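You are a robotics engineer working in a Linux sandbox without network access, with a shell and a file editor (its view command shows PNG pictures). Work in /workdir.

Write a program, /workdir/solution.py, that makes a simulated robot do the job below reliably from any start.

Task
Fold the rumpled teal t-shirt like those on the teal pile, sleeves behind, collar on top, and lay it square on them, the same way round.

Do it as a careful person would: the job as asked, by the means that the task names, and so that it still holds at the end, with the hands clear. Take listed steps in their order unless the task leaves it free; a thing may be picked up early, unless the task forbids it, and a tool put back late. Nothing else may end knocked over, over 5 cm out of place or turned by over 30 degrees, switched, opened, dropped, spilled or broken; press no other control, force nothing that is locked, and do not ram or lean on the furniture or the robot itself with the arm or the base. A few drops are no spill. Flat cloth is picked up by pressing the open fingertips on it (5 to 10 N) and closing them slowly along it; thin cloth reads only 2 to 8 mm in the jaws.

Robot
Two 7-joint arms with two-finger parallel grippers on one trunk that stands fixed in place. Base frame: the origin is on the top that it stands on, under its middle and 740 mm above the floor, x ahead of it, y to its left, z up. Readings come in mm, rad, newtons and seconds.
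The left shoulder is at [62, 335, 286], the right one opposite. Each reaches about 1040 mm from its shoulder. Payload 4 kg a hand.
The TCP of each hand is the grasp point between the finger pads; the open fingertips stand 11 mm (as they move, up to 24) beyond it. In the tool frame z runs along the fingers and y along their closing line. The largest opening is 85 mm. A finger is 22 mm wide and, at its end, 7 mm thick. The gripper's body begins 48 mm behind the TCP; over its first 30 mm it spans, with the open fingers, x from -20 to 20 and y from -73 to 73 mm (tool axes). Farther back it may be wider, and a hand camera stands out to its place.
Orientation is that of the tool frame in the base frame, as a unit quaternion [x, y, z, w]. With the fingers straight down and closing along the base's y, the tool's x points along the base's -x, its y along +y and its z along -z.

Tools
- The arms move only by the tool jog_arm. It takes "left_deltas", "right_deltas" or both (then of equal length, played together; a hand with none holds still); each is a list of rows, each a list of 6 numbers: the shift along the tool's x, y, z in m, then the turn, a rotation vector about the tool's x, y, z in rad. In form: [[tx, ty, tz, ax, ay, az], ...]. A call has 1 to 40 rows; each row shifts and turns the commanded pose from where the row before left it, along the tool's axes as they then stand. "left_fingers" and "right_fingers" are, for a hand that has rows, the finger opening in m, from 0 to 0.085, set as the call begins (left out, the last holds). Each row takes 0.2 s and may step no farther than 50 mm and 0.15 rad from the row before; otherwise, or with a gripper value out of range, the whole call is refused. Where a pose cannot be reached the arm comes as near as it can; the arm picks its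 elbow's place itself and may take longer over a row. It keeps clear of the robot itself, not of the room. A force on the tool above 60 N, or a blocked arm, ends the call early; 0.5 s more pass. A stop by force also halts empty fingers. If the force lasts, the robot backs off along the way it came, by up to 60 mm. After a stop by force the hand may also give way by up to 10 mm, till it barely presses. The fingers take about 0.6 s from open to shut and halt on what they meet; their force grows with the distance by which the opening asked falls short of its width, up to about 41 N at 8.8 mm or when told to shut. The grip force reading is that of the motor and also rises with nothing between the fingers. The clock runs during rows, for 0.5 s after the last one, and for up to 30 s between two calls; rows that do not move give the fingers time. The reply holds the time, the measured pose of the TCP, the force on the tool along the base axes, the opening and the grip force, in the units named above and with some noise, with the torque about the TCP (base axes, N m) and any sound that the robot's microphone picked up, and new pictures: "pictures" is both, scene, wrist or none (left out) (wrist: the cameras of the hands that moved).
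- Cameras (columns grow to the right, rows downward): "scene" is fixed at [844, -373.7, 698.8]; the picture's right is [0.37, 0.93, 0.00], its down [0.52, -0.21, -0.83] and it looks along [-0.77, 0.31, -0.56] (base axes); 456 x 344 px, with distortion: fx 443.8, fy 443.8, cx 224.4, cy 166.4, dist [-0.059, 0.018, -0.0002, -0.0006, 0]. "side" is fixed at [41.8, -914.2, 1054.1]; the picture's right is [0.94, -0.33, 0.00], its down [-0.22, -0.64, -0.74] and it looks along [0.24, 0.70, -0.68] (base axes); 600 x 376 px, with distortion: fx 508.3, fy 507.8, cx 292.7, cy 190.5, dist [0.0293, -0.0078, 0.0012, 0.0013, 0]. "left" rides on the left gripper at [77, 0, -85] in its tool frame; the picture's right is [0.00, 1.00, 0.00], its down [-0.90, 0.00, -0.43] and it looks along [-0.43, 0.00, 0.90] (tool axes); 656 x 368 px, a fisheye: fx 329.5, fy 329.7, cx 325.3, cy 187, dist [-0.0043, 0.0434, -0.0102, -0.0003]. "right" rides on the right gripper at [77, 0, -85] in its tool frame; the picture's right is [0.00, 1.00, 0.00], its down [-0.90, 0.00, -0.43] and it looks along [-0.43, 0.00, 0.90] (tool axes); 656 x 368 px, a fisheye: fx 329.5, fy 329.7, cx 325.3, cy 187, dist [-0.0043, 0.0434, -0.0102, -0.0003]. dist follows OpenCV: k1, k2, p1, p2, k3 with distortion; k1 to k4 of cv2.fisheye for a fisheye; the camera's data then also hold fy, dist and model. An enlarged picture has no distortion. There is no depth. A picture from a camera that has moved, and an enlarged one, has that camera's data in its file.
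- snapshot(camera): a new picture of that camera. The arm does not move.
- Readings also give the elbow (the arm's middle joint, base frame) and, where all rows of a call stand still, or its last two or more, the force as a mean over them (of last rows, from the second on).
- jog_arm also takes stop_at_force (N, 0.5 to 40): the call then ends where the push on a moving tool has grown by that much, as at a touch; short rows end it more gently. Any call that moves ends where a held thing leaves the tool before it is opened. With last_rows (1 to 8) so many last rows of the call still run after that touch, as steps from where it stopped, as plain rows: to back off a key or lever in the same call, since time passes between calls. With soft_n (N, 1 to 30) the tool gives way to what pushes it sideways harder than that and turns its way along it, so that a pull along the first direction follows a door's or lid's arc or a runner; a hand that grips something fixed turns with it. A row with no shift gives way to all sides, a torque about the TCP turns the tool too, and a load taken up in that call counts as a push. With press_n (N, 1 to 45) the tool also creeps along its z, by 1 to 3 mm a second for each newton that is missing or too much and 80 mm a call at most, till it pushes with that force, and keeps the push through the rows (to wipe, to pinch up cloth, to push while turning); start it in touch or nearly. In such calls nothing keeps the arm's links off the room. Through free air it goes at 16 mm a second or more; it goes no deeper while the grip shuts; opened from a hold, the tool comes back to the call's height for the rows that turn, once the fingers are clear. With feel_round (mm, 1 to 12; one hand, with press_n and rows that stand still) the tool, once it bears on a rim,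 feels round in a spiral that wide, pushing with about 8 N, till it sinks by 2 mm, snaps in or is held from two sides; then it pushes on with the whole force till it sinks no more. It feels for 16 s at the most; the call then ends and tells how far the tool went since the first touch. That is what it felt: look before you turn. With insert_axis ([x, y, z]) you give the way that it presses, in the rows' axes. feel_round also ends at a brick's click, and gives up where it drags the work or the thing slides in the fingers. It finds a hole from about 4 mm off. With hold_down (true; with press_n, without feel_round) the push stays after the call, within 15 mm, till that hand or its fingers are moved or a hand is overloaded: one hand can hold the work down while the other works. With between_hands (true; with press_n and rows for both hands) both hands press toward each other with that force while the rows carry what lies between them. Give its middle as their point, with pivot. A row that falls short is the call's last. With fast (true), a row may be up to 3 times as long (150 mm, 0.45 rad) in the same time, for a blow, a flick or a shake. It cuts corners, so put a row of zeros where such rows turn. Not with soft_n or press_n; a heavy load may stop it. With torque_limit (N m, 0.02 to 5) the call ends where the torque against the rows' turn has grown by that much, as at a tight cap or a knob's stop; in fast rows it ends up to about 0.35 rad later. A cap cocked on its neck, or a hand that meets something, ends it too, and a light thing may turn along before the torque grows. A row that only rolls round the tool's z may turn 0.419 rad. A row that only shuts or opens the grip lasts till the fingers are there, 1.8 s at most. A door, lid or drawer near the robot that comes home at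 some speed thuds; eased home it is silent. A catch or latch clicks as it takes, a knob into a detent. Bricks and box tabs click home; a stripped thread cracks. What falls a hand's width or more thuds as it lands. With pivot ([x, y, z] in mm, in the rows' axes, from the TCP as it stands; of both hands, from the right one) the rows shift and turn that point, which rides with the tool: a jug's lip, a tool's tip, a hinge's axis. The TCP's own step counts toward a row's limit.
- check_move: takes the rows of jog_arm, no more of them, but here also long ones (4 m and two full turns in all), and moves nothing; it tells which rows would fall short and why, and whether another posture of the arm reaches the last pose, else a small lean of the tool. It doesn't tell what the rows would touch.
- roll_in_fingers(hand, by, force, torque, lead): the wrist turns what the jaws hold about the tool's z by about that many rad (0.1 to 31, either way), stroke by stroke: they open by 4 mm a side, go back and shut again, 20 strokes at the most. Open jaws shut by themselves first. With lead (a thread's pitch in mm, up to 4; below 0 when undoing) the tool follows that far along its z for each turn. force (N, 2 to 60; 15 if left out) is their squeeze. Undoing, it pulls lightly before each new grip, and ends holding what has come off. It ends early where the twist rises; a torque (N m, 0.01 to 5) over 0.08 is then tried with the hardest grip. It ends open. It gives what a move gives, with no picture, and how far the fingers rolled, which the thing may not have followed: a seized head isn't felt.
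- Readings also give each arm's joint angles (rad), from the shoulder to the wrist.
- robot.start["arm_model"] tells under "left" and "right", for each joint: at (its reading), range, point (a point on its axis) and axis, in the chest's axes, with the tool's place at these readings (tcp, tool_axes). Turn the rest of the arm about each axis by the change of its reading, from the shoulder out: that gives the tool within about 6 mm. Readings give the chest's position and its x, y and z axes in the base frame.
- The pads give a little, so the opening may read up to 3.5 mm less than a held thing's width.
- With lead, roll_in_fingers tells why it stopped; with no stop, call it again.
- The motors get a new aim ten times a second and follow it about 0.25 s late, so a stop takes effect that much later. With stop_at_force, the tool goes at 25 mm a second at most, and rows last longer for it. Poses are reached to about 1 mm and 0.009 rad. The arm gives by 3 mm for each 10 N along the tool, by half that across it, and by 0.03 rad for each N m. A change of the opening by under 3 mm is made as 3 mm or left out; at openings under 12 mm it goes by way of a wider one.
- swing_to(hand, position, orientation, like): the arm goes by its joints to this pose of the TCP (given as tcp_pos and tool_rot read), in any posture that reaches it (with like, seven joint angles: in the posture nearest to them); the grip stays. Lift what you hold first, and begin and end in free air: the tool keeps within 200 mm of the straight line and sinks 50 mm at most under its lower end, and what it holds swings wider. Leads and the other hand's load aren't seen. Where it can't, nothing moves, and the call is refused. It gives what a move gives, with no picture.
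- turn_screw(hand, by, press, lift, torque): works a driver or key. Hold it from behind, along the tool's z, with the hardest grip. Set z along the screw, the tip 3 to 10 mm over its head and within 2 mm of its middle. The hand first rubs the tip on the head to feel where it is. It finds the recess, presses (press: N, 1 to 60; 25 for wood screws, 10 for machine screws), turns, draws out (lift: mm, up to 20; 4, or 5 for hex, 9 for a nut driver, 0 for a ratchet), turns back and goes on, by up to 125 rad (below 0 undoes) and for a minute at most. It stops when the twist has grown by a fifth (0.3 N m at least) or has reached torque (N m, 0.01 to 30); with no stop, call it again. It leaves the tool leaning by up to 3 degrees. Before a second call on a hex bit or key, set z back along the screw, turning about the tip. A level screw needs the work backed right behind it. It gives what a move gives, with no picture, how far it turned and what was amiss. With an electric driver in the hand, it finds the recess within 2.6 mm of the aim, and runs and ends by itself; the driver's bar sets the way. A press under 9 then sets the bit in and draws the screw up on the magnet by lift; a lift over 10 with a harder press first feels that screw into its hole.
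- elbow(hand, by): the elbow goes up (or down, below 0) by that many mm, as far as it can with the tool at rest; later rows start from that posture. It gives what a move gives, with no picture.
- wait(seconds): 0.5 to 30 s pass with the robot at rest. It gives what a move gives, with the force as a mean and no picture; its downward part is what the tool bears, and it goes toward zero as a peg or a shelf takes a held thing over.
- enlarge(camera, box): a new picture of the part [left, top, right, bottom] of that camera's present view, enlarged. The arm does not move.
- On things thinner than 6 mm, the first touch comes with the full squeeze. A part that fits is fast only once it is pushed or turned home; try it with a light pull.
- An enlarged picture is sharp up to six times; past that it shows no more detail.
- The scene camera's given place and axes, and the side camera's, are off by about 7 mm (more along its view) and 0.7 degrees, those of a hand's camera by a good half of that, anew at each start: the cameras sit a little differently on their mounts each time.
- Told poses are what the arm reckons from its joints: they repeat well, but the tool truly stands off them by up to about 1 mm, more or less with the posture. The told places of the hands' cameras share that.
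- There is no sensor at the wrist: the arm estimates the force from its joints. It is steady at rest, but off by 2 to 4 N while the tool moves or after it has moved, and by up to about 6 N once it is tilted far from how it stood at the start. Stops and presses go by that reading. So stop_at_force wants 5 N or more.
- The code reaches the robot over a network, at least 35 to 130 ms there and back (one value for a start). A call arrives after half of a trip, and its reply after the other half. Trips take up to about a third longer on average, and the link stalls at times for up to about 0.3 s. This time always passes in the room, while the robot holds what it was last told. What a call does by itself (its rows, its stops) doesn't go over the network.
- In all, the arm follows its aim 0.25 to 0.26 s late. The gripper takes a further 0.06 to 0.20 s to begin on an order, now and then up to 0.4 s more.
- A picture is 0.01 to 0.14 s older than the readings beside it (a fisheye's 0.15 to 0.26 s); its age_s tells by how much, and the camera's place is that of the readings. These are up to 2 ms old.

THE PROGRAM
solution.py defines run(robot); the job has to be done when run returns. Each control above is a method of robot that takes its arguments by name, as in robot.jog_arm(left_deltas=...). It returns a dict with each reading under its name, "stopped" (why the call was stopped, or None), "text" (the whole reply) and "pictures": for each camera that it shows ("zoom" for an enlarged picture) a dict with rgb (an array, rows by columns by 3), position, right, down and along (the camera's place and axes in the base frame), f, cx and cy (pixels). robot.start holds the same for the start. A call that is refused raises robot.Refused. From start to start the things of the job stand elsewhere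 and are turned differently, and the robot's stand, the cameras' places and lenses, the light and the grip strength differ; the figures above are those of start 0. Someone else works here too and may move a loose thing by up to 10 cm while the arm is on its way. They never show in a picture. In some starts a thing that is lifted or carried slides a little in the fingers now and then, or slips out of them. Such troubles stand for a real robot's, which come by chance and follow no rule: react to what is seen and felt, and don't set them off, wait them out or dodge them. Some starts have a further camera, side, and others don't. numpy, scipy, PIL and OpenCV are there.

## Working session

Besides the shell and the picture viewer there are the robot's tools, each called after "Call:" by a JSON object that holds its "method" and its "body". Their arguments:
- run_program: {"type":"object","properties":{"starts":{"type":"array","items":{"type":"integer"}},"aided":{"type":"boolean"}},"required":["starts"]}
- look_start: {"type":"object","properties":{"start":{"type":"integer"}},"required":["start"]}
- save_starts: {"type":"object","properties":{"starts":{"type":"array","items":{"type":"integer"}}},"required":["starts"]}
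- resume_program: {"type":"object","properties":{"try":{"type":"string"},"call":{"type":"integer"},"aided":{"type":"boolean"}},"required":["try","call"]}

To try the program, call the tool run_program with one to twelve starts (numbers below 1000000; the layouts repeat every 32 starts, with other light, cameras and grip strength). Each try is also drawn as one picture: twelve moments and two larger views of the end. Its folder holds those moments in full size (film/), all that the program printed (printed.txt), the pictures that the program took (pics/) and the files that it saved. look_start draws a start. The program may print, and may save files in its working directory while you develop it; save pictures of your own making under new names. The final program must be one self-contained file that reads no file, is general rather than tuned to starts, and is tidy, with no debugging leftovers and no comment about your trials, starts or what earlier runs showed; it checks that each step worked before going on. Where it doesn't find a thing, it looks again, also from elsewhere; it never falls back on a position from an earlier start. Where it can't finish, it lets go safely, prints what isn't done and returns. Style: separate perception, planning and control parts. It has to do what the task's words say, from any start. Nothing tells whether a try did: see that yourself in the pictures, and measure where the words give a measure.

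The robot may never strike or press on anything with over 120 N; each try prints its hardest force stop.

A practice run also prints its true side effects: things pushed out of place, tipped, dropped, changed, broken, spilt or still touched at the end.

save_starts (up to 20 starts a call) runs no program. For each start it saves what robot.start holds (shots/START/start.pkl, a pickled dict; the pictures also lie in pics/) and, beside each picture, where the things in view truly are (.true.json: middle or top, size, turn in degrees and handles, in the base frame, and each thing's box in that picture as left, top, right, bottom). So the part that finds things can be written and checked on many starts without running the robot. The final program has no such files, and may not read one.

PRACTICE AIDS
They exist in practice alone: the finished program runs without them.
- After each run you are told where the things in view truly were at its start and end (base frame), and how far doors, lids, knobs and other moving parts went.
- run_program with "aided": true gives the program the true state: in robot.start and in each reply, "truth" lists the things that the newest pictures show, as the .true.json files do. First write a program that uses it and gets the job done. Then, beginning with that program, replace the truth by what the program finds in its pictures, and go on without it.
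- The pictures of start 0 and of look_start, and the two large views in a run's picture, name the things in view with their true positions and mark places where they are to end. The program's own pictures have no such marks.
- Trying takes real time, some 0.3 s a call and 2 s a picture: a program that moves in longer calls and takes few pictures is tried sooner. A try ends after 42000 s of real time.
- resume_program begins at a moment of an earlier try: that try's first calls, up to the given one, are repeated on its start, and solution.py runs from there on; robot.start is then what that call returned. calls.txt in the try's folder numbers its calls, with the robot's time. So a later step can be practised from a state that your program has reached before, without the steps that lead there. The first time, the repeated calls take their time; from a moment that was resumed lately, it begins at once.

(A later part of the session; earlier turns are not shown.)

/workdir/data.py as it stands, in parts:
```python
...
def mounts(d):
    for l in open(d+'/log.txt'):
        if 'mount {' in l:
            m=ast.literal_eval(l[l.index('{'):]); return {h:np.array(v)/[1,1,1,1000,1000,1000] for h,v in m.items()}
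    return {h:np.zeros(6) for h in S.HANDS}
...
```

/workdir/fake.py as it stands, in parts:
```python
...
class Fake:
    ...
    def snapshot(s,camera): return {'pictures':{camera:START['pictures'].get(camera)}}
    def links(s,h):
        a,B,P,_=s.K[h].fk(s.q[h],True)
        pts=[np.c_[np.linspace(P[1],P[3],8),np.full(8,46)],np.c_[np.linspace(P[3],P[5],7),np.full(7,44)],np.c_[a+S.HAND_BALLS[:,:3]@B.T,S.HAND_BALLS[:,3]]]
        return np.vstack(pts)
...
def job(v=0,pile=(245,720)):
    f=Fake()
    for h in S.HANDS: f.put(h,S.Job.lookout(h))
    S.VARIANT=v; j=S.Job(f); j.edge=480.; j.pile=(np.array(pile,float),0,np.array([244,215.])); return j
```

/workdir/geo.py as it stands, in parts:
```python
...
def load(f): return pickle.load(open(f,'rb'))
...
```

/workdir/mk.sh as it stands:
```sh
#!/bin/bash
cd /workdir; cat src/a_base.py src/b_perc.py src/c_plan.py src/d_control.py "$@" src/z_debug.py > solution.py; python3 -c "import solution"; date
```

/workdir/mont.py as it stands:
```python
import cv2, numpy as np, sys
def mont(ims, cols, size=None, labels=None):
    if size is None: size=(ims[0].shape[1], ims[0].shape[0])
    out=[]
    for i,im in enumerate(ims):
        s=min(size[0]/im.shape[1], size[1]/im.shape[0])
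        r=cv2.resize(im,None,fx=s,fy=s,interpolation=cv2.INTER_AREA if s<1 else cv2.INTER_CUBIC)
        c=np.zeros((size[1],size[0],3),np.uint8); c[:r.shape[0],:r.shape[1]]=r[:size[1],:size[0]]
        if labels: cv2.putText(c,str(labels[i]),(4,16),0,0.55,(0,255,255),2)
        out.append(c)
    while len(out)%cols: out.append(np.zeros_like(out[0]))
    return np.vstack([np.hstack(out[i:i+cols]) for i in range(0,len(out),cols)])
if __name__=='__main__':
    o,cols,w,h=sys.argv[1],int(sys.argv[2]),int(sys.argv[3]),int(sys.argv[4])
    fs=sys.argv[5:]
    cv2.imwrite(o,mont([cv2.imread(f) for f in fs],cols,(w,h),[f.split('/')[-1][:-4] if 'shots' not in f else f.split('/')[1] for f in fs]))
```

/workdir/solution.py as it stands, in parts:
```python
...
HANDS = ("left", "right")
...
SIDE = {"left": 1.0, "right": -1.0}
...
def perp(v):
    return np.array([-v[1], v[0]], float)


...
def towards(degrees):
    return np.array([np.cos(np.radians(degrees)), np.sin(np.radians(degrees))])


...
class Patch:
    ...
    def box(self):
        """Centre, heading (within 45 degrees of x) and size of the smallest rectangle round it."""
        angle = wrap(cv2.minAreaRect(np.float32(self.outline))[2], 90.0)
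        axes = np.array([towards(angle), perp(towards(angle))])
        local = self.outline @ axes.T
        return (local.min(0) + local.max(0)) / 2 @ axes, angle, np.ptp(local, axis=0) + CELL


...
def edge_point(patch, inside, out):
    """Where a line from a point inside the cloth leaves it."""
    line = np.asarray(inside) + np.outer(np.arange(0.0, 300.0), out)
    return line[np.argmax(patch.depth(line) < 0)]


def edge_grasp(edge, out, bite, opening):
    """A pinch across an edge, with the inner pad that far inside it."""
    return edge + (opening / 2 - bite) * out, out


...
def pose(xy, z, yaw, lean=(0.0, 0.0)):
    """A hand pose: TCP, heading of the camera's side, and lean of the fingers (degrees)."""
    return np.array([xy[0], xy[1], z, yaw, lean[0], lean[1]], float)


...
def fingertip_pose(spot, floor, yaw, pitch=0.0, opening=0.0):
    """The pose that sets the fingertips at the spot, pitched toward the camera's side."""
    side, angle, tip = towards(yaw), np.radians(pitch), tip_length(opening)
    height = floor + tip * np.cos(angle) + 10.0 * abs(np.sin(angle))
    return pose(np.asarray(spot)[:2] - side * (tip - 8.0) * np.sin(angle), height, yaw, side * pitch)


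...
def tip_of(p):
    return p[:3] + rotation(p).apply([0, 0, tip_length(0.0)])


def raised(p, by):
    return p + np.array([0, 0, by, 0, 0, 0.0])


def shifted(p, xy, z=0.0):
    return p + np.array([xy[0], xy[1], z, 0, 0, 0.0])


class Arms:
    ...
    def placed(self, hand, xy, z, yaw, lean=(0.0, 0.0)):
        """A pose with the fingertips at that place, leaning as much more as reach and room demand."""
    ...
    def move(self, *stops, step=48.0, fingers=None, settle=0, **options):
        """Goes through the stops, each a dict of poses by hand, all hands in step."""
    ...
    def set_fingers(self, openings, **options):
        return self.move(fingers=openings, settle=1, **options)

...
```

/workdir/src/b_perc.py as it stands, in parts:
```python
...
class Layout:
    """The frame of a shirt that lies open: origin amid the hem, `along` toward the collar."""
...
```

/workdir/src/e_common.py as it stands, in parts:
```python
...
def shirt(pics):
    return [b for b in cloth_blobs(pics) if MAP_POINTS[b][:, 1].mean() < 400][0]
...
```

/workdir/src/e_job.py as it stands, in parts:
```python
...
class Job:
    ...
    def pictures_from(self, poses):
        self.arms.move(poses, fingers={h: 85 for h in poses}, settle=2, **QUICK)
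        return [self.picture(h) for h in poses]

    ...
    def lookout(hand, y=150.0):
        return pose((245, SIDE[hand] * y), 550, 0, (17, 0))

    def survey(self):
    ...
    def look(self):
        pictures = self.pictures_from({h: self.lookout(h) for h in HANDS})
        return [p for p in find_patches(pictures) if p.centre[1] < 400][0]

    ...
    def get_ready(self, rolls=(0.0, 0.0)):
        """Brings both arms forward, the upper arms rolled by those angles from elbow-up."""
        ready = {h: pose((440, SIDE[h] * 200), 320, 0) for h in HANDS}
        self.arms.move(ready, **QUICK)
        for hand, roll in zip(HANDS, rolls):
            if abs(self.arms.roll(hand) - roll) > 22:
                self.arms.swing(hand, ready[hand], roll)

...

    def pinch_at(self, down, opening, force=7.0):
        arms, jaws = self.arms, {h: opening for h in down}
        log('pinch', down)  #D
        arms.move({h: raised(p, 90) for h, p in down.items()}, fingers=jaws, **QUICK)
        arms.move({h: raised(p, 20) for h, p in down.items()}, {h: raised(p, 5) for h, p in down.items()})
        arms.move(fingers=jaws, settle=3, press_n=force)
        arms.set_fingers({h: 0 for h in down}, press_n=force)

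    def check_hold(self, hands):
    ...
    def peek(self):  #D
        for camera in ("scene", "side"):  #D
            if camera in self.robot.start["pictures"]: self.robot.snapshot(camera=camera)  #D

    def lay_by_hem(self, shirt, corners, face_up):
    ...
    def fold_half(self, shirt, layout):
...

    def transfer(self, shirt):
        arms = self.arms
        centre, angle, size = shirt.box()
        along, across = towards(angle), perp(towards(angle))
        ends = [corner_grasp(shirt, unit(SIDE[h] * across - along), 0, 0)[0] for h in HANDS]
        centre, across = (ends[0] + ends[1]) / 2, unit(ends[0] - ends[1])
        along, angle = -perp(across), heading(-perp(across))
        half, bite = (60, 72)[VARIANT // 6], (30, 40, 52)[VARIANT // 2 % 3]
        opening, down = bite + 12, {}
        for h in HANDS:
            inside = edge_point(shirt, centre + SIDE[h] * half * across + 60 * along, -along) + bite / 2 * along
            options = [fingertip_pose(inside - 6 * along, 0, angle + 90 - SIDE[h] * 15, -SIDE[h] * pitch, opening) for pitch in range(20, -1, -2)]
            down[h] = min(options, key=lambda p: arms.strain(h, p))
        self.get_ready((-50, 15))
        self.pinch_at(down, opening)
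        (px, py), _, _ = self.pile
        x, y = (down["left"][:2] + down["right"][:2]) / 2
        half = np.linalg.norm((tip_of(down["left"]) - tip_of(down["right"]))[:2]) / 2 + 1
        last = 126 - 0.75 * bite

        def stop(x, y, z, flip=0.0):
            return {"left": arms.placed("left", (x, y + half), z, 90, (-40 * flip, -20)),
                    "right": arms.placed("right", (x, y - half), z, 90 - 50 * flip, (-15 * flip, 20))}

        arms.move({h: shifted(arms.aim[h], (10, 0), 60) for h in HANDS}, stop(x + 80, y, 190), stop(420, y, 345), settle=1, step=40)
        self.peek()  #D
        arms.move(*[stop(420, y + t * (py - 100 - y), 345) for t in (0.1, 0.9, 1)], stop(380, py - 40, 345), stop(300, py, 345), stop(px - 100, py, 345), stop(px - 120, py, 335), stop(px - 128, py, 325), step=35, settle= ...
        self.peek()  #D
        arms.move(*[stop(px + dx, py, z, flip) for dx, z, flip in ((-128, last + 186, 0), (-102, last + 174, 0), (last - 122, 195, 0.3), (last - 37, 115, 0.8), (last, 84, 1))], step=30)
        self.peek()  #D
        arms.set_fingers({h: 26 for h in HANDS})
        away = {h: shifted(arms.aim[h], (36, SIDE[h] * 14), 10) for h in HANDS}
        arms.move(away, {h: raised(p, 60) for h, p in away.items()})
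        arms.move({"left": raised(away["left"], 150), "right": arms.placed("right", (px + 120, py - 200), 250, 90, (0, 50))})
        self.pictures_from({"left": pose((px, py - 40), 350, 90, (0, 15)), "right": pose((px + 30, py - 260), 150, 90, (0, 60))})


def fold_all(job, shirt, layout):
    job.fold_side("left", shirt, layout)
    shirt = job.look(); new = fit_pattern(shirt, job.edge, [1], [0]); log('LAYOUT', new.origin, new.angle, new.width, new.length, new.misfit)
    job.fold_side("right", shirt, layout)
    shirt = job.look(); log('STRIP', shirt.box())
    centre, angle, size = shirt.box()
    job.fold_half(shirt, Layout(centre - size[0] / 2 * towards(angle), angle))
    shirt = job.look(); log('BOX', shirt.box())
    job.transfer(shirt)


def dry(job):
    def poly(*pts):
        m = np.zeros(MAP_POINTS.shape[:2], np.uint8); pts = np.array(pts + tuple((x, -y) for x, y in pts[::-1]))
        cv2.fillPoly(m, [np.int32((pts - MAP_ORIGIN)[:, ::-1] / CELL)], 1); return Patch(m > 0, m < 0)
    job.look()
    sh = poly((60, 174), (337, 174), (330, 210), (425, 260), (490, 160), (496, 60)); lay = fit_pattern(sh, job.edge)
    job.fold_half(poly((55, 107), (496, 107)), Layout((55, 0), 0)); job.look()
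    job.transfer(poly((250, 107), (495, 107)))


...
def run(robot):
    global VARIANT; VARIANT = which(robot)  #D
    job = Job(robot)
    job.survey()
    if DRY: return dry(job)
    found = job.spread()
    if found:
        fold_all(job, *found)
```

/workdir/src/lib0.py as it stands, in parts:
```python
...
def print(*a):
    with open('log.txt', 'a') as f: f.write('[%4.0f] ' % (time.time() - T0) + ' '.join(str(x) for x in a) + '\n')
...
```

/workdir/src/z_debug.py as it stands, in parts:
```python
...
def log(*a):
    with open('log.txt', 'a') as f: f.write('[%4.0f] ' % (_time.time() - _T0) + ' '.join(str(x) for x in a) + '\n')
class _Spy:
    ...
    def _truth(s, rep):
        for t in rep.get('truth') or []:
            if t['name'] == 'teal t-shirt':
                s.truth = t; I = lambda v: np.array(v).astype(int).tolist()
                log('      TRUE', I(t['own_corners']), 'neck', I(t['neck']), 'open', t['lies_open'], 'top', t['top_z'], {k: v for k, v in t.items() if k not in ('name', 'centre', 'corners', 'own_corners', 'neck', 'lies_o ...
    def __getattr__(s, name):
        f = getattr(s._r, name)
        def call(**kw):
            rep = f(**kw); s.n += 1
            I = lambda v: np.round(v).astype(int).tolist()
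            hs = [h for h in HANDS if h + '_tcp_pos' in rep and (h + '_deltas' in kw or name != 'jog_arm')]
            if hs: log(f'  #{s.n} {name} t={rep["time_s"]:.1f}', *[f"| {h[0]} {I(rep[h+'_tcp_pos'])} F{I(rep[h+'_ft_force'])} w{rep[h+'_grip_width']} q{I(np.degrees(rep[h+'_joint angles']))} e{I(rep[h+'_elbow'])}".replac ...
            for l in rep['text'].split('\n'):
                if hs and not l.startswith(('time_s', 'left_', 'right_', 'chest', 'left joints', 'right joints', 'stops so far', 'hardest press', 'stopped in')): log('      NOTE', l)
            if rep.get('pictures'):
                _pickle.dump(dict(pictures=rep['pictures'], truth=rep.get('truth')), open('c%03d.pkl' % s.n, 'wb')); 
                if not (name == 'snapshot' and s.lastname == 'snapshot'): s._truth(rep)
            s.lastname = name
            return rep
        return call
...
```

View /workdir/v/a.jpg

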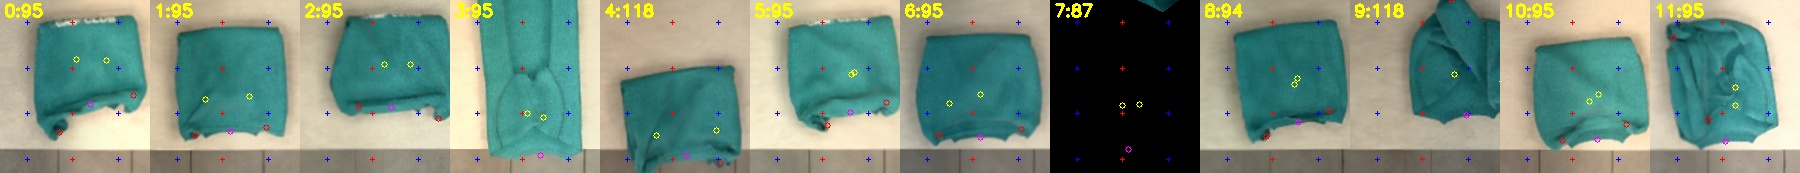

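```bash
cd /workdir && cat kin.py fake.py data.py; cat /tmp/t3.py; python3 -c "
import pickle,numpy as np
s=pickle.load(open('shots/0/start.pkl','rb'))
for h in ('left','right'):
    m=s['arm_model'][h]; print(h,np.degrees(m['range']).round().tolist())
"; grep -E "^\[.*\] (pile|edge)" runs/018_start4/log.txt runs/018_start8/log.txt; cat lg.sh; cat runs/018_start4/printed.txt
```

```text
import numpy as np, pickle
from scipy.spatial.transform import Rotation as Rot
from scipy.optimize import least_squares
import sys; sys.path.insert(0,'/workdir/src')
from lib0 import ori
d=pickle.load(open('/workdir/shots/0/start.pkl','rb'))
class Kin:
    def __init__(s,h):
        m=d['arm_model'][h]; c=np.array(d['chest position'])
        s.at=np.array(m['at']); s.rng=np.array(m['range']); s.pt=np.array(m['point'])+c; s.ax=np.array(m['axis']); s.ax/=np.linalg.norm(s.ax,axis=1)[:,None]
        s.tcp=np.array(m['tcp'])+c; s.R=np.array(m['tool_axes']).T
    def fk(s,q,full=False):
        R=np.eye(3); t=np.zeros(3); P=[];Ax=[]
        Rs=Rot.from_rotvec(s.ax*(np.array(q)-s.at)[:,None]).as_matrix()
        for i in range(7):
            P.append(R@s.pt[i]+t); Ax.append(R@s.ax[i])
            t=t+R@(s.pt[i]-Rs[i]@s.pt[i]); R=R@Rs[i]
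        if full: return R@s.tcp+t,R@s.R,np.array(P),np.array(Ax)
        return R@s.tcp+t,R@s.R
    def ik(s,p,Rm,q0,it=60):
        q=np.array(q0,float)
        for _ in range(it):
            a,B,P,Ax=s.fk(q,True)
            e=np.r_[(p-a)/300,Rot.from_matrix(Rm@B.T).as_rotvec()]
            if np.linalg.norm(e)<1e-3: break
            J=np.vstack([np.cross(Ax,a-P).T/300,Ax.T])
            for k in range(3):
                dq=J.T@np.linalg.solve(J@J.T+1e-3*np.eye(6),e)
                bad=((q+1e-6>=s.rng[:,1])&(dq>0))|((q-1e-6<=s.rng[:,0])&(dq<0))
                if not bad.any(): break
                J[:,bad]=0
            q=np.clip(q+dq*min(1,0.4/np.abs(dq).max()),s.rng[:,0],s.rng[:,1])
        return q,np.linalg.norm(e)
if __name__=='__main__':
    np.set_printoptions(precision=2,suppress=True)
    for h in('left','right'):
        K=Kin(h)
        p,R,P,Ax=K.fk(np.zeros(7),True); print(p,R,P,Ax,sep='\n')
        print(K.fk([0,0.5,0,1.3,0,1.34,0]))
"""Kinematic stand-in: checks that the rows are legal and reachable."""
import numpy as np, pickle, solution as S
from scipy.spatial.transform import Rotation as Rot
from kin import Kin, d as START
class Fake:
    class Refused(Exception): pass
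    def __init__(s):
        s.start=dict(START); s.st=dict(START); s.K={h:Kin(h) for h in S.HANDS}; s.q={h:np.array(START[h+'_joint angles']) for h in S.HANDS}; s.n=0; s.t=0
        s.st['stopped']=None; s.st['text']=''
    def put(s,h,p):
        b=np.radians(S.heading(p[:2]-[62,S.SIDE[h]*335]))
        best=min((s.K[h].ik(p[:3],S.rotation(p).as_matrix(),[sg*b,0.5,0,1.5,0,1.2,0],200) for sg in(1,-1)),key=lambda r:r[1]*100+abs(r[0][2])+abs(r[0][4]))
        s.q[h]=best[0]; s.st[h+'_tcp_pos']=p[:3].copy(); s.st[h+'_tool_rot']=S.rotation(p).as_quat(); s.start=dict(s.st)
    def swing_to(s,hand,position,orientation,like):
        s.q[hand],_=s.K[hand].ik(np.array(position),Rot.from_quat(orientation).as_matrix(),like,200); s.st[hand+'_tcp_pos']=np.array(position); s.st[hand+'_tool_rot']=np.array(orientation); s.st[hand+'_joint angles']=s.q[hand]; return dict(s.st)
    def elbow(s,hand,by):
        q=s.q[hand].copy(); q[0]-=q[2]; q[2]=0; s.q[hand],_=s.K[hand].ik(s.st[hand+'_tcp_pos'],Rot.from_quat(s.st[hand+'_tool_rot']).as_matrix(),q,200); return dict(s.st)
    def snapshot(s,camera): return {'pictures':{camera:START['pictures'].get(camera)}}
    def links(s,h):
        a,B,P,_=s.K[h].fk(s.q[h],True)
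        pts=[np.c_[np.linspace(P[1],P[3],8),np.full(8,46)],np.c_[np.linspace(P[3],P[5],7),np.full(7,44)],np.c_[a+S.HAND_BALLS[:,:3]@B.T,S.HAND_BALLS[:,3]]]
        return np.vstack(pts)
    def jog_arm(s,**k):
        s.n+=1; bad={}; gap=1e9; pole=1e9
        hs=[h for h in S.HANDS if h+'_deltas' in k]; m=3 if k.get('fast') else 1
        rows=len(k[hs[0]+'_deltas']); s.t+=0.2*rows+0.6
        for i in range(rows):
            for h in hs:
                r=np.array(k[h+'_deltas'][i]); assert np.linalg.norm(r[:3])<=0.05*m and np.linalg.norm(r[3:])<=0.15*m,r
                R=Rot.from_quat(s.st[h+'_tool_rot']); p=s.st[h+'_tcp_pos']+R.apply(r[:3]*1000); R=R*Rot.from_rotvec(r[3:])
                s.st[h+'_tcp_pos']=p; s.st[h+'_tool_rot']=R.as_quat()
                s.q[h],e=s.K[h].ik(p,R.as_matrix(),s.q[h])
                if e>0.01: bad.setdefault(h,[]).append((i,p.round().tolist(),round(e,2)))
            A,B=s.links('left'),s.links('right')
            gap=min(gap,(np.linalg.norm(A[:,None,:3]-B[None,:,:3],axis=-1)-A[:,None,3]-B[None,:,3]).min())
            C=np.vstack([A,B]); pole=min(pole,(np.linalg.norm(C[:,:2]-[-20,0],axis=1)-35-C[:,3]).min())
        for h in hs:
            s.st[h+'_joint angles']=s.q[h]
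            if h+'_fingers' in k: s.st[h+'_grip_width']=max(k[h+'_fingers']*1000,3)
        print(s.n,'rows',rows,*[f"{h[0]} {s.st[h+'_tcp_pos'].round()} q{np.degrees(s.q[h]).round().astype(int)}" for h in hs],'gap %.0f pole %.0f'%(gap,pole),{h:(len(b),b[0],b[-1]) for h,b in bad.items()} or '')
        return dict(s.st)
S.log=lambda *a:None
def job(v=0,pile=(245,720)):
    f=Fake()
    for h in S.HANDS: f.put(h,S.Job.lookout(h))
    S.VARIANT=v; j=S.Job(f); j.edge=480.; j.pile=(np.array(pile,float),0,np.array([244,215.])); return j
"""looks(run) -> list of (label, pictures(list, remounted), truth)"""
import glob,pickle,re,ast,numpy as np,solution as S
def mounts(d):
    for l in open(d+'/log.txt'):
        if 'mount {' in l:
            m=ast.literal_eval(l[l.index('{'):]); return {h:np.array(v)/[1,1,1,1000,1000,1000] for h,v in m.items()}
    return {h:np.zeros(6) for h in S.HANDS}
def looks(run,first=15):
    out=[]
    for d in sorted([d for r in run.split(',') for d in glob.glob(f'runs/{r}' if 'start' in r else f'runs/{r}*')],key=lambda s:(s[:8],len(s),s)):
        M=mounts(d); last=-5
        for f in sorted(glob.glob(d+'/c*.pkl')):
            n=int(f[-7:-4])
            if n<first: continue
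            D=pickle.load(open(f,'rb'))
            ps=[S.remounted(p,M[c]) for c,p in D['pictures'].items() if c in M]
            if not ps: continue
            t=next((t for t in D['truth'] or [] if t['name']=='teal t-shirt'),None)
            if n==last+1: out[-1][1].extend(ps); out[-1][2]=out[-1][2] or t
            else: out.append([d[5:8]+'/'+d.split('start')[-1]+':%d'%n,ps,t,D['truth']])
            last=n
    return out

def pile_y(k):
    r,n=k.split('/')
    for l in open(f'runs/{r}_start{n}/log.txt'):
        m=re.search(r'pile \(array\(\[ *([-\d.]+) *, *([-\d.]+)',l)
        if m: return float(m.group(2))
    return 617
import sys; sys.path.insert(0,'/workdir')
import fake, solution as S
j=fake.job(int(sys.argv[1]),(245,float(sys.argv[2]))); j.look=lambda:j.pictures_from({h: j.lookout(h) for h in S.HANDS}); S.dry(j)
left [[-175.0, 175.0], [-126.0, 126.0], [-175.0, 175.0], [2.0, 145.0], [-175.0, 175.0], [-117.0, 117.0], [-175.0, 175.0]]
right [[-175.0, 175.0], [-126.0, 126.0], [-175.0, 175.0], [2.0, 145.0], [-175.0, 175.0], [-117.0, 117.0], [-175.0, 175.0]]
runs/018_start4/log.txt:[  33] pile (array([243.6, 618. ]), 0.0, array([226.8, 206. ]))
runs/018_start4/log.txt:[  33] edge 480.0 mount {'left': [0.4, 3.8, -1.9, -3.5, 4.4, -0.1], 'right': [-0.9, -2.2, -5.6, 5.3, 1.6, 1.7]}
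runs/018_start8/log.txt:[  31] pile (array([245. , 666.9]), -0.095703125, array([227.8, 208.1]))
runs/018_start8/log.txt:[  31] edge 480.0 mount {'left': [6.3, 1.5, -0.5, -5.0, 2.2, 0.2], 'right': [3.5, 3.0, -2.3, -0.9, -2.5, -1.2]}
#!/bin/bash
# lg.sh RUNDIR first last : compact log
grep -v TRUE runs/$1/log.txt | awk -v a=$2 -v b=${3:-9999} '{ if (match($0,/#[0-9]+ /)) n=substr($0,RSTART+1,RLENGTH-2)+0; if (n>=a && n<=b) print }' | sed 's/ jog_arm//; s/^\[ *[0-9]*\] *//' | cut -c1-250
```

```bash
cd /workdir && python3 - <<'E'
import re
s=open('src/e_job.py').read()
s=s.replace('''    def pinch_at(self, down, opening, force=7.0):''','''    def pinch_at(self, down, opening, force=7.0, slide=None):''')
s=s.replace('''        arms.set_fingers({h: 0 for h in down}, press_n=force)
''','''        if slide:
            arms.move({h: shifted(arms.aim[h], slide[h]) for h in down}, step=12, fingers={h: 0 for h in down}, settle=2, press_n=force)
        else:
            arms.set_fingers({h: 0 for h in down}, press_n=force)
''')
a=s.index('    def transfer'); b=s.index('def fold_all')
s=s[:a]+'''    def transfer(self, shirt):
        arms = self.arms
        centre, angle, size = shirt.box()
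        along, across = towards(angle), perp(towards(angle))
        bite, opening, reach = 38, 50, 170
        middle = centre + (reach - size[0] / 2) * along
        middle -= max(middle[0] - self.edge + 25, 0) * along
        reach = (middle - centre) @ along + size[0] / 2
        down = {}
        for h in HANDS:
            out = SIDE[h] * across
            down[h] = fingertip_pose(edge_grasp(edge_point(shirt, middle, out), out, bite, opening)[0], 0, angle, 0, opening)
        self.get_ready()
        self.pinch_at(down, opening, slide={h: -SIDE[h] * across * opening / 2 for h in HANDS})
        (px, py), _, _ = self.pile
        x, y = (arms.aim["left"][:2] + arms.aim["right"][:2]) / 2
        half = np.linalg.norm((arms.aim["left"] - arms.aim["right"])[:2]) / 2 + 1
        log('reach', reach, 'half', half)  #D

        def stop(x, y, z, roll, leans=(70, 70), skew=0.0):
            return {h: arms.placed(h, (x, y + SIDE[h] * half), z, -SIDE[h] * roll + skew * (h == "right"), lean * towards(-SIDE[h] * 90 + skew * (h == "right"))) for h, lean in zip(HANDS, leans)}

        arms.move({h: raised(arms.aim[h], 25) for h in HANDS}, stop(x - 10, y, 70, 0))
        self.peek()  #D
        arms.move(stop(x - 30, y, 150, 45), stop(400, y, 230, 90), stop(380, y, 270, 135), stop(380, y, 270, 180), stop(380, y, 270, 180, (30, 60), 15), settle=1, step=40)
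        self.peek()  #D
        grip = px + 122 - reach
        arms.move(stop(380, py - 80, 270, 180, (30, 60), 15), stop(px + 80, py, 270, 180, (30, 65), 15), step=35, settle=2)
        self.peek()  #D
        arms.move(*[stop(grip + dx, py, z, 180, (30, 65), 15) for dx, z in ((115, 215), (60, 170), (15, 115), (0, 80))], step=25)
        self.peek()  #D
        arms.set_fingers({h: 32 for h in HANDS})
        away = {h: shifted(arms.aim[h], (0, SIDE[h] * 45), 14) for h in HANDS}
        arms.move(away, {h: raised(p, 60) for h, p in away.items()})
        arms.move({"left": raised(away["left"], 150), "right": arms.placed("right", (px + 120, py - 200), 250, 90, (0, 50))})
        self.pictures_from({"left": pose((px, py - 40), 350, 90, (0, 15)), "right": pose((px + 30, py - 260), 150, 90, (0, 60))})


'''+s[b:]
s=s.replace('''        for camera in ("scene", "side"):  #D
            if camera in self.robot.start["pictures"]: self.robot.snapshot(camera=camera)  #D
''','''        self.robot.peek((tip_of(self.arms.aim["left"]) + tip_of(self.arms.aim["right"])) / 2 - (0, 0, 50))  #D
''')
s=s.replace('''    job = Job(robot)
    job.survey()''','''    job = Job(robot)
    if RESUME: return resumed(job)  #D
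    job.survey()''')
open('src/e_job.py','w').write(s)
s=open('fake.py').read()
s=s.replace("    def links(s,h):","    def peek(s,p): pass\n    def links(s,h):")
open('fake.py','w').write(s)
s=open('src/z_debug.py').read()
s=s.replace('''    def __getattr__(s, name):''','''    cam = None
    def peek(s, at, half=210):
        if s.cam is None: s.cam = s._r.snapshot(camera='scene')['pictures']['scene']; s.n += 1
        p = s.cam; o = np.array(at) - p['position']; z = o @ p['along']; u = p['cx'] + p['f'] * (o @ p['right']) / z; v = p['cy'] + p['f'] * (o @ p['down']) / z; r = half * p['f'] / z
        H, W = p['rgb'].shape[:2]; box = [int(np.clip(a, 0, b)) for a, b in zip((u - r, v - .85 * r, u + r, v + .85 * r), (W, H, W, H))]
        if box[2] - box[0] > 30 and box[3] - box[1] > 30:
            rep = s._r.enlarge(camera='scene', box=box); s.n += 1; s._truth(rep)
            cv2.imwrite('peek%03d.jpg' % s.n, rep['pictures']['zoom']['rgb'][..., ::-1])
    def __getattr__(s, name):''')
s+='''
RESUME = False
'''
open('src/z_debug.py','w').write(s)
E
cat > rs.sh <<'E'
#!/bin/bash
# rs.sh RUN_startK 'python statements using job' : builds a solution for resume_program
cd /workdir; ./mk.sh src/e_job.py
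python3 - "$1" "$2" <<'P'
import sys,re
from data import *
d='runs/'+sys.argv[1]; t=open(d+'/log.txt').read()
m=re.search(r'pile \(array\(\[ *([-\d.]+) *, *([-\d.]+)',t); e=re.search(r'edge ([\d.]+)',t).group(1)
M={h:v.tolist() for h,v in mounts(d).items()}
open('solution.py','a').write(f'''
RESUME = True
def resumed(job):
    global VARIANT
    job.edge = {e}; job.pile = (np.array([{m.group(1)}, {m.group(2)}]), 0.0, np.array([227., 208.])); job.mount = {{h: np.array(v) for h, v in {M}.items()}}
    log('pile', job.pile); log('edge', job.edge, 'mount', {{h: (m * [1, 1, 1, 1000, 1000, 1000]).round(1).tolist() for h, m in job.mount.items()}})
    {sys.argv[2]}
''')
P
E
cat > pk.py <<'E'
#!/usr/bin/env python3
"""pk.py RUN cols px 'indices' : peek pictures"""
import sys,glob,cv2,numpy as np
from mont import mont
run=sys.argv[1]; cols,px=map(int,sys.argv[2:4]); sel=sys.argv[4] if len(sys.argv)>4 else ':'
ims=[];lab=[]
for d in sorted([d for r in run.split(',') for d in glob.glob(f'runs/{r}' if 'start' in r else f'runs/{r}*')],key=lambda s:(s[:8],len(s),s)):
    L=sorted(glob.glob(d+'/peek*.jpg')); L=eval(f'L[{sel}]') if ':' in sel else [L[i] for i in eval(f'[{sel}]') if -len(L)<=i<len(L)]
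    for f in L:
        a=cv2.imread(f); k=min(px/a.shape[1],.85*px/a.shape[0]); a=cv2.resize(a,None,fx=k,fy=k,interpolation=cv2.INTER_AREA); b=np.zeros((int(.85*px)+1,px+1,3),np.uint8); b[:a.shape[0],:a.shape[1]]=a
        ims.append(np.uint8(255*(b/255.)**0.75)); lab.append(d.split('start')[-1]+':'+f[-7:-4])
cv2.imwrite('v/p.jpg',mont(ims,cols,None,lab))
E
chmod +x rs.sh pk.py; ./mk.sh src/e_job.py; cat > /tmp/t3.py <<'E'
import sys; sys.path.insert(0,'/workdir')
import fake, solution as S
S.DRY=True
j=fake.job(int(sys.argv[1]),(245,float(sys.argv[2]))); j.look=lambda:j.pictures_from({h: j.lookout(h) for h in S.HANDS}); S.dry(j)
E
python3 /tmp/t3.py 0 617 | tail -14; python3 /tmp/t3.py 0 717 | tail -7;  python3 /tmp/t3.py 0 517 | tail -7
```

```text
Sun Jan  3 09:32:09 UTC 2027
11 rows 9 l [245. 150. 550.] q[ 47 -13 -10  75  13 104 -52] r [ 245. -150.  550.] q[ 39 -13 -15  75  11 103 -50] gap 75 pole 140 
12 rows 4 l [440. 200. 320.] q[ 34  13  20  90  -4  78 -14] r [ 440. -200.  320.] q[ 28  13  12  90  -3  78 -16] gap 205 pole 202 
13 rows 3 l [419.  95. 135.] q[ 43  28  14 105  -9  48 -24] r [419. -97. 135.] q[ 38  28   8 105  -5  47 -28] gap 68 pole 220 
14 rows 3 l [419.  95. 135.] q[ 43  28  14 105  -9  48 -24] r [419. -97. 135.] q[ 38  28   8 105  -5  47 -28] gap 68 pole 220 
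15 rows 3 l [419.  95. 135.] q[ 43  28  14 105  -9  48 -24] r [419. -97. 135.] q[ 38  28   8 105  -5  47 -28] gap 68 pole 220 
16 rows 5 l [419.  70. 135.] q[ 45  30  14 102  -9  49 -27] r [419. -72. 135.] q[ 41  29   8 102  -5  49 -31] gap 18 pole 213 
17 rows 11 l [409.  93. 135.] q[-28  55 -26 124 -72  51  79] r [409. -95. 135.] q[-36  59 -38 123 -65  41  73] gap 18 pole 212 
18 rows 35 l [380.  83. 291.] q[-42  23 -77 108  -3  50 151] r [385. -93. 282.] q[-49  58 -84 110  -2  48 173] gap 132 pole 260 
19 rows 21 l [325. 700. 291.] q[ -91   75 -116   71   53  117  175] r [331. 524. 280.] q[ 46  70 -53  40  -2  33 148] gap 99 pole 213 {'left': (5, (16, [362.0, 647.0, 291.0], np.float64(0.05)), (20, [325.0, 700.0, 291.0], np.float64(0.16)))}
20 rows 11 l [197. 701. 101.] q[-106   96 -114   94   66  117  175] r [203. 524.  90.] q[ 48  83 -58  63   1   1 157] gap 84 pole 207 {'left': (11, (0, [320.0, 700.0, 272.0], np.float64(0.15)), (10, [197.0, 701.0, 101.0], np.float64(0.19)))}
21 rows 1 l [197. 701. 101.] q[-106   96 -114   94   66  117  175] r [203. 524.  90.] q[ 48  83 -58  63   1   1 157] gap 94 pole 207 {'left': (1, (0, [197.0, 701.0, 101.0], np.float64(0.19)), (0, [197.0, 701.0, 101.0], np.float64(0.19)))}
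22 rows 3 l [197. 746. 175.] q[-106   88 -116   87   61  117  175] r [203. 479. 164.] q[ 43  71 -56  76  -3  -1 153] gap 48 pole 222 {'left': (3, (0, [197.0, 746.0, 115.0], np.float64(0.29)), (2, [197.0, 746.0, 175.0], np.float64(0.29)))}
23 rows 15 l [197. 746. 265.] q[-107   78 -118   83   54  117  175] r [365. 399. 265.] q[ 55  44  -6  70 -45  29  65] gap 50 pole 179 {'left': (15, (0, [197.0, 746.0, 181.0], np.float64(0.29)), (14, [197.0, 746.0, 265.0], np.float64(0.31)))}
24 rows 19 l [245. 577. 350.] q[-132  -24  -57  107  -17   73  -13] r [275. 357. 150.] q[ 27  70 -66 100 -34 -26  92] gap 128 pole 183 {'left': (1, (0, [200.0, 736.0, 270.0], np.float64(0.13)), (0, [200.0, 736.0, 270.0], np.float64(0.13)))}
18 rows 35 l [380.  83. 291.] q[-42  23 -77 108  -3  50 151] r [385. -93. 282.] q[-49  58 -84 110  -2  48 173] gap 132 pole 260 
19 rows 24 l [323. 797. 292.] q[ -93   78 -124   72   69  117  175] r [328. 622. 273.] q[ 56  86 -75  23  -2  21 175] gap 62 pole 180 {'left': (8, (16, [379.0, 652.0, 291.0], np.float64(0.03)), (23, [323.0, 797.0, 292.0], np.float64(0.31)))}
20 rows 11 l [197. 801. 101.] q[-105   95 -115   87   73  117  175] r [203. 624.  90.] q[ 65  91 -56  23   2  23 153] gap 55 pole 140 {'left': (11, (0, [319.0, 798.0, 274.0], np.float64(0.32)), (10, [197.0, 801.0, 101.0], np.float64(0.41)))}
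21 rows 1 l [197. 801. 101.] q[-105   95 -115   87   73  117  175] r [203. 624.  90.] q[ 65  91 -56  23   2  23 153] gap 55 pole 140 {'left': (1, (0, [197.0, 801.0, 101.0], np.float64(0.41)), (0, [197.0, 801.0, 101.0], np.float64(0.41)))}
22 rows 3 l [197. 846. 175.] q[-105   88 -118   82   72  117  175] r [203. 579. 164.] q[ 56  78 -52  47   1  14 147] gap 68 pole 175 {'left': (3, (0, [197.0, 846.0, 115.0], np.float64(0.51)), (2, [197.0, 846.0, 175.0], np.float64(0.49)))}
23 rows 15 l [197. 846. 265.] q[-106   79 -122   82   70  117  175] r [365. 499. 265.] q[ 61  58  -5  41 -27  39  43] gap 71 pole 154 {'left': (15, (0, [197.0, 846.0, 181.0], np.float64(0.48)), (14, [197.0, 846.0, 265.0], np.float64(0.47)))}
24 rows 19 l [245. 677. 350.] q[-117    9  -70   97   20   70  -47] r [275. 457. 150.] q[ 45  64 -46  80 -26 -11  70] gap 130 pole 156 {'left': (2, (0, [200.0, 836.0, 270.0], np.float64(0.28)), (1, [203.0, 826.0, 275.0], np.float64(0.09)))}
18 rows 35 l [380.  83. 291.] q[-42  23 -77 108  -3  50 151] r [385. -93. 282.] q[-49  58 -84 110  -2  48 173] gap 132 pole 260 
19 rows 18 l [325. 601. 291.] q[ -91   70 -108   78   40  112  175] r [331. 424. 280.] q[ 30  63 -60  69  -4  21 153] gap 132 pole 251 
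20 rows 11 l [197. 601. 101.] q[-109   96 -110  104   59  111  175] r [203. 424.  90.] q[ 35  81 -62  86   3  -8 160] gap 89 pole 242 
21 rows 1 l [197. 601. 101.] q[-109   96 -110  104   59  111  175] r [203. 424.  90.] q[ 35  81 -62  86   3  -8 160] gap 103 pole 242 
22 rows 3 l [197. 646. 175.] q[-107   88 -116   94   54  117  175] r [203. 379. 164.] q[ 29  71 -63  96  -2  -9 157] gap 62 pole 225 {'left': (3, (0, [197.0, 646.0, 115.0], np.float64(0.06)), (2, [197.0, 646.0, 175.0], np.float64(0.06)))}
23 rows 15 l [197. 646. 265.] q[-108   77 -117   89   44  117  175] r [365. 299. 265.] q[ 40  35 -19  89 -50  23  79] gap 60 pole 228 {'left': (15, (0, [197.0, 646.0, 181.0], np.float64(0.06)), (14, [197.0, 646.0, 265.0], np.float64(0.09)))}
24 rows 19 l [245. 477. 350.] q[-175   16 -158  113   21   79  -77] r [275. 257. 150.] q[ 13  74 -75 117 -32 -35  98] gap 166 pole 205 
```

```bash
cd /workdir && python3 - <<'E'
s=open('src/e_job.py').read()
a=s.index('    def transfer'); b=s.index('def fold_all')
s=s[:a]+'''    def pinch_sides(self, shirt, middle, angle, bite=38.0):
        """Pinches both side edges abreast of a point; returns the middle and half span of the holds."""
        across, opening = perp(towards(angle)), bite + 12
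        spots = {h: edge_grasp(edge_point(shirt, middle, SIDE[h] * across), SIDE[h] * across, bite, opening)[0] for h in HANDS}
        self.get_ready()
        self.pinch_at({h: fingertip_pose(spots[h], 0, angle, 0, opening) for h in HANDS}, opening,
                      slide={h: -SIDE[h] * across * (opening / 2 - 4) for h in HANDS})
        left, right = (self.arms.aim[h][:2] for h in HANDS)
        return (left + right) / 2, np.linalg.norm(left - right) / 2

    def fold_over(self, shirt, reach=165):
        arms = self.arms
        centre, angle, size = shirt.box()
        middle = centre + (self.edge - 30 - centre[0]) * towards(angle)
        (x, y), half = self.pinch_sides(shirt, middle, angle, 34)

        def stop(x, z, roll, lean=70):
            return {h: arms.placed(h, (x, y + SIDE[h] * (half + 2)), z, -SIDE[h] * roll, (0, -SIDE[h] * lean)) for h in HANDS}

        fold = self.edge - 20
        arc = [stop(fold + reach * np.cos(a), 20 + 0.8 * reach * np.sin(a), np.degrees(a)) for a in np.radians(np.arange(20, 181, 20))]
        arms.move({h: raised(arms.aim[h], 15) for h in HANDS}, stop(fold + reach, 30, 0), *arc[:4], step=40)
        self.peek()  #D
        arms.move(*arc[4:7], step=40)
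        self.peek()  #D
        arms.move(*arc[7:], step=40)
        self.peek()  #D
        arms.set_fingers({h: 28 for h in HANDS})
        away = {h: shifted(arms.aim[h], (0, SIDE[h] * 45), 14) for h in HANDS}
        arms.move(away, {h: shifted(p, (60, 0), 100) for h, p in away.items()})
        self.get_ready()

    def transfer(self, shirt, reach=175):
        arms = self.arms
        centre, angle, size = shirt.box()
        (x, y), half = self.pinch_sides(shirt, centre + (size[0] / 2 - reach) * towards(angle), angle)
        (px, py), _, _ = self.pile

        def stop(x, y, z):
            return {h: arms.placed(h, (x, y + SIDE[h] * (half + 2)), z, 0, (0, lean)) for h, lean in zip(HANDS, (-30, 60))}

        arms.move({h: raised(arms.aim[h], 25) for h in HANDS}, stop(x + 20, y, 100), stop(380, y, 260), step=35)
        self.peek()  #D
        grip = px + 122 - reach
        arms.move(stop(380, py - 80, 260), stop(px + 80, py, 260), step=35, settle=2)
        self.peek()  #D
        arms.move(*[stop(grip + dx, py, z) for dx, z in ((115, 215), (60, 170), (15, 115), (0, 80))], step=25)
        self.peek()  #D
        arms.set_fingers({h: 32 for h in HANDS})
        away = {h: shifted(arms.aim[h], (0, SIDE[h] * 45), 14) for h in HANDS}
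        arms.move(away, {h: raised(p, 60) for h, p in away.items()})
        arms.move({"left": raised(away["left"], 150), "right": arms.placed("right", (px + 120, py - 200), 250, 90, (0, 50))})
        self.pictures_from({"left": pose((px, py - 40), 350, 90, (0, 15)), "right": pose((px + 30, py - 260), 150, 90, (0, 60))})


'''+s[b:]
s=s.replace('''    job.fold_half(poly((55, 107), (496, 107)), Layout((55, 0), 0)); job.look()
    job.transfer(poly((250, 107), (495, 107)))''','''    job.fold_over(poly((55, 107), (496, 107))); job.look()
    job.transfer(poly((220, 107), (465, 107)))''')
open('src/e_job.py','w').write(s)
E
./mk.sh src/e_job.py; python3 /tmp/t3.py 0 617 ; python3 /tmp/t3.py 0 717 | tail -6;  python3 /tmp/t3.py 0 517 | tail -6
```

```text
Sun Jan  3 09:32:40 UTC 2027
1 rows 3 l [245. 150. 550.] q[ 55 -13  -5  75  15 104 -55] r [ 245. -150.  550.] q[ 55 -13  -5  75  15 104 -55] gap 181 pole 140 
2 rows 4 l [440. 200. 320.] q[ 41  13  28  90  -6  78 -12] r [ 440. -200.  320.] q[ 41  13  28  90  -6  78 -12] gap 205 pole 202 
3 rows 3 l [450.  97. 135.] q[ 31  31   0 100   0  50 -31] r [450. -99. 135.] q[ 31  31   0 100   0  50 -30] gap 72 pole 249 
4 rows 3 l [450.  97. 135.] q[ 31  31   0 100   0  50 -31] r [450. -99. 135.] q[ 31  31   0 100   0  50 -30] gap 72 pole 249 
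5 rows 3 l [450.  97. 135.] q[ 31  31   0 100   0  50 -31] r [450. -99. 135.] q[ 31  31   0 100   0  50 -30] gap 72 pole 249 
6 rows 4 l [450.  78. 135.] q[ 33  32   0  98   0  51 -33] r [450. -80. 135.] q[ 33  32   0  98   0  51 -32] gap 34 pole 245 
7 rows 23 l [489. 102. 158.] q[-45  73 -63 108 -20  33 105] r [ 489. -104.  158.] q[-46  72 -63 108 -21  33 106] gap 34 pole 245 
8 rows 9 l [334. 102. 135.] q[-57  83 -68 136  10  10 145] r [ 334. -104.  135.] q[-57  83 -68 136  10  10 145] gap 163 pole 260 
9 rows 6 l [295. 102. 135.] q[-59  84 -67 143  31   5 166] r [ 295. -104.  135.] q[-59  84 -67 143  31   5 166] gap 162 pole 237 
10 rows 1 l [295. 102. 135.] q[-59  84 -67 143  31   5 166] r [ 295. -104.  135.] q[-59  84 -67 143  31   5 166] gap 162 pole 237 
11 rows 4 l [355. 147. 249.] q[-68  77 -92 129  17  31 159] r [ 355. -149.  249.] q[-68  77 -92 129  17  31 159] gap 252 pole 259 
12 rows 12 l [440. 200. 320.] q[ -9  17 -37  88  10  79 -29] r [ 440. -200.  320.] q[ -9  17 -37  88  10  79 -29] gap 254 pole 259 
13 rows 6 l [245. 150. 550.] q[ 35 -14 -17  75  10 103 -48] r [ 245. -150.  550.] q[ 35 -14 -17  75  10 103 -48] gap 181 pole 140 
14 rows 4 l [440. 200. 320.] q[ 25  13   8  89  -2  78 -17] r [ 440. -200.  320.] q[ 25  13   8  89  -2  78 -17] gap 205 pole 202 
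15 rows 4 l [290.  95. 135.] q[ 45  18   0 123   0  40 -45] r [290. -97. 135.] q[ 45  18   0 123   0  40 -45] gap 68 pole 213 
16 rows 3 l [290.  95. 135.] q[ 45  18   0 123   0  40 -45] r [290. -97. 135.] q[ 45  18   0 123   0  40 -45] gap 68 pole 213 
17 rows 3 l [290.  95. 135.] q[ 45  18   0 123   0  40 -45] r [290. -97. 135.] q[ 45  18   0 123   0  40 -45] gap 68 pole 213 
18 rows 4 l [290.  74. 135.] q[ 48  19   0 120   0  41 -48] r [290. -76. 135.] q[ 48  19   0 120   0  41 -48] gap 26 pole 206 
19 rows 14 l [380.  88. 281.] q[  0   9 -17 111 -32  56   0] r [380. -99. 272.] q[-31  23 -32 124 -61  58  46] gap 26 pole 205 
20 rows 21 l [325. 705. 281.] q[-59  40  11  60 -19 107  68] r [325. 519. 272.] q[ 64  55  -3  55 -56  24 -22] gap 121 pole 141 
21 rows 10 l [192. 706. 101.] q[-69  47  12  84 -14  80  86] r [192. 519.  92.] q[ 54  77 -55  71 -40 -21   2] gap 62 pole 144 
22 rows 1 l [192. 706. 101.] q[-69  47  12  84 -14  80  86] r [192. 519.  92.] q[ 54  77 -55  71 -40 -21   2] gap 62 pole 186 
23 rows 3 l [192. 751. 175.] q[-71  47  13  69 -13  96  85] r [192. 474. 166.] q[ 49  67 -56  82 -45 -23   1] gap 47 pole 203 
24 rows 13 l [192. 751. 265.] q[-71  41  14  62 -13 106  83] r [365. 399. 265.] q[ 47  46 -21  69 -24  25  51] gap 59 pole 188 
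25 rows 9 l [245. 577. 350.] q[-27  -9  12 108  14  71 -54] r [275. 357. 150.] q[ 31  63 -55 100 -17 -21  67] gap 142 pole 214 
20 rows 24 l [323. 802. 282.] q[-64  47  13  44 -21 107  71] r [324. 618. 269.] q[ 69  71   3  26 -53  25 -33] gap 124 pole 115 
21 rows 10 l [192. 806. 101.] q[-73  59  14  57 -15  95  86] r [192. 619.  92.] q[ 78  77  -4  38 -54  10 -27] gap 41 pole 72 
22 rows 1 l [192. 806. 101.] q[-73  59  14  57 -15  95  86] r [192. 619.  92.] q[ 78  77  -4  38 -54  10 -27] gap 42 pole 73 
23 rows 3 l [192. 851. 175.] q[-75  59  14  41 -16 107  84] r [192. 574. 166.] q[ 74  64 -12  56 -63   5 -12] gap 35 pole 96 
24 rows 13 l [192. 851. 265.] q[-74  49  15  43 -16 107  84] r [365. 499. 265.] q[ 61  58  -5  41 -28  39  43] gap 47 pole 95 
25 rows 8 l [245. 677. 350.] q[-25   2  32  99   8  67 -36] r [275. 457. 150.] q[ 44  65 -47  80 -29 -11  74] gap 127 pole 158 
20 rows 18 l [325. 606. 281.] q[-52  30  10  80 -19  98  64] r [325. 419. 272.] q[ 48  45 -24  79 -69  12   6] gap 134 pole 206 
21 rows 10 l [192. 606. 101.] q[-65  38  13 105 -15  68  86] r [192. 419.  92.] q[ 39  83 -71  94 -30 -39   6] gap 81 pole 170 
22 rows 1 l [192. 606. 101.] q[-65  38  13 105 -15  68  86] r [192. 419.  92.] q[ 39  83 -71  94 -30 -39   6] gap 91 pole 170 
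23 rows 3 l [192. 651. 175.] q[-66  35  14  92 -13  84  84] r [192. 374. 166.] q[ 34  73 -74 103 -38 -40   6] gap 53 pole 147 
24 rows 13 l [192. 651. 265.] q[-66  29  14  84 -12  97  82] r [365. 299. 265.] q[ 32  38 -33  89 -29  18  63] gap 64 pole 157 
25 rows 9 l [245. 477. 350.] q[-34 -16  -9 113  11  76 -67] r [275. 257. 150.] q[ 16  65 -64 117 -17 -29  75] gap 172 pole 189 
```

```bash
cd /workdir && ./rs.sh 018_start4 'job.fold_over(job.look()); job.transfer(job.look())'
```

```text
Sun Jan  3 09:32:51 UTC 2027
```

Call:
{"method": "resume_program", "body": {"try": "018_start4", "call": 80, "aided": true}}

```text
start 4: the program ran to its end; ended at 226 s after 40 calls; force stops 0; side effects: none; picture: runs/019_start4/film.png
truly, at the start (base frame, mm): teal t-shirt middle [229.0, -99.0, 33.0], its own corners (two of the hem, then the upper outer ends) [[269.0, -66.0, 35.0], [270.0, -91.0, 1.0], [209.0, -134.0, 1.0], [247.0, 20.0, 11.0]], the middle of its top edge [172.0, -71.0, 2.0], 18% lying open
truly, at the end (base frame, mm): teal t-shirt middle [302.0, 590.0, 59.0], its own corners (two of the hem, then the upper outer ends) [[411.0, 487.0, 6.0], [352.0, 467.0, 12.0], [267.0, 710.0, 63.0], [221.0, 555.0, 63.0]], the middle of its top edge [120.0, 623.0, 51.0], 37% lying open; folded teal t-shirt middle [247.0, 623.0, 52.0], turned 93.0 degrees; folded teal t-shirt middle [240.0, 623.0, 31.0], turned 91.0 degrees; folded teal t-shirt middle [237.0, 619.0, 10.0], turned 89.0 degrees
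```

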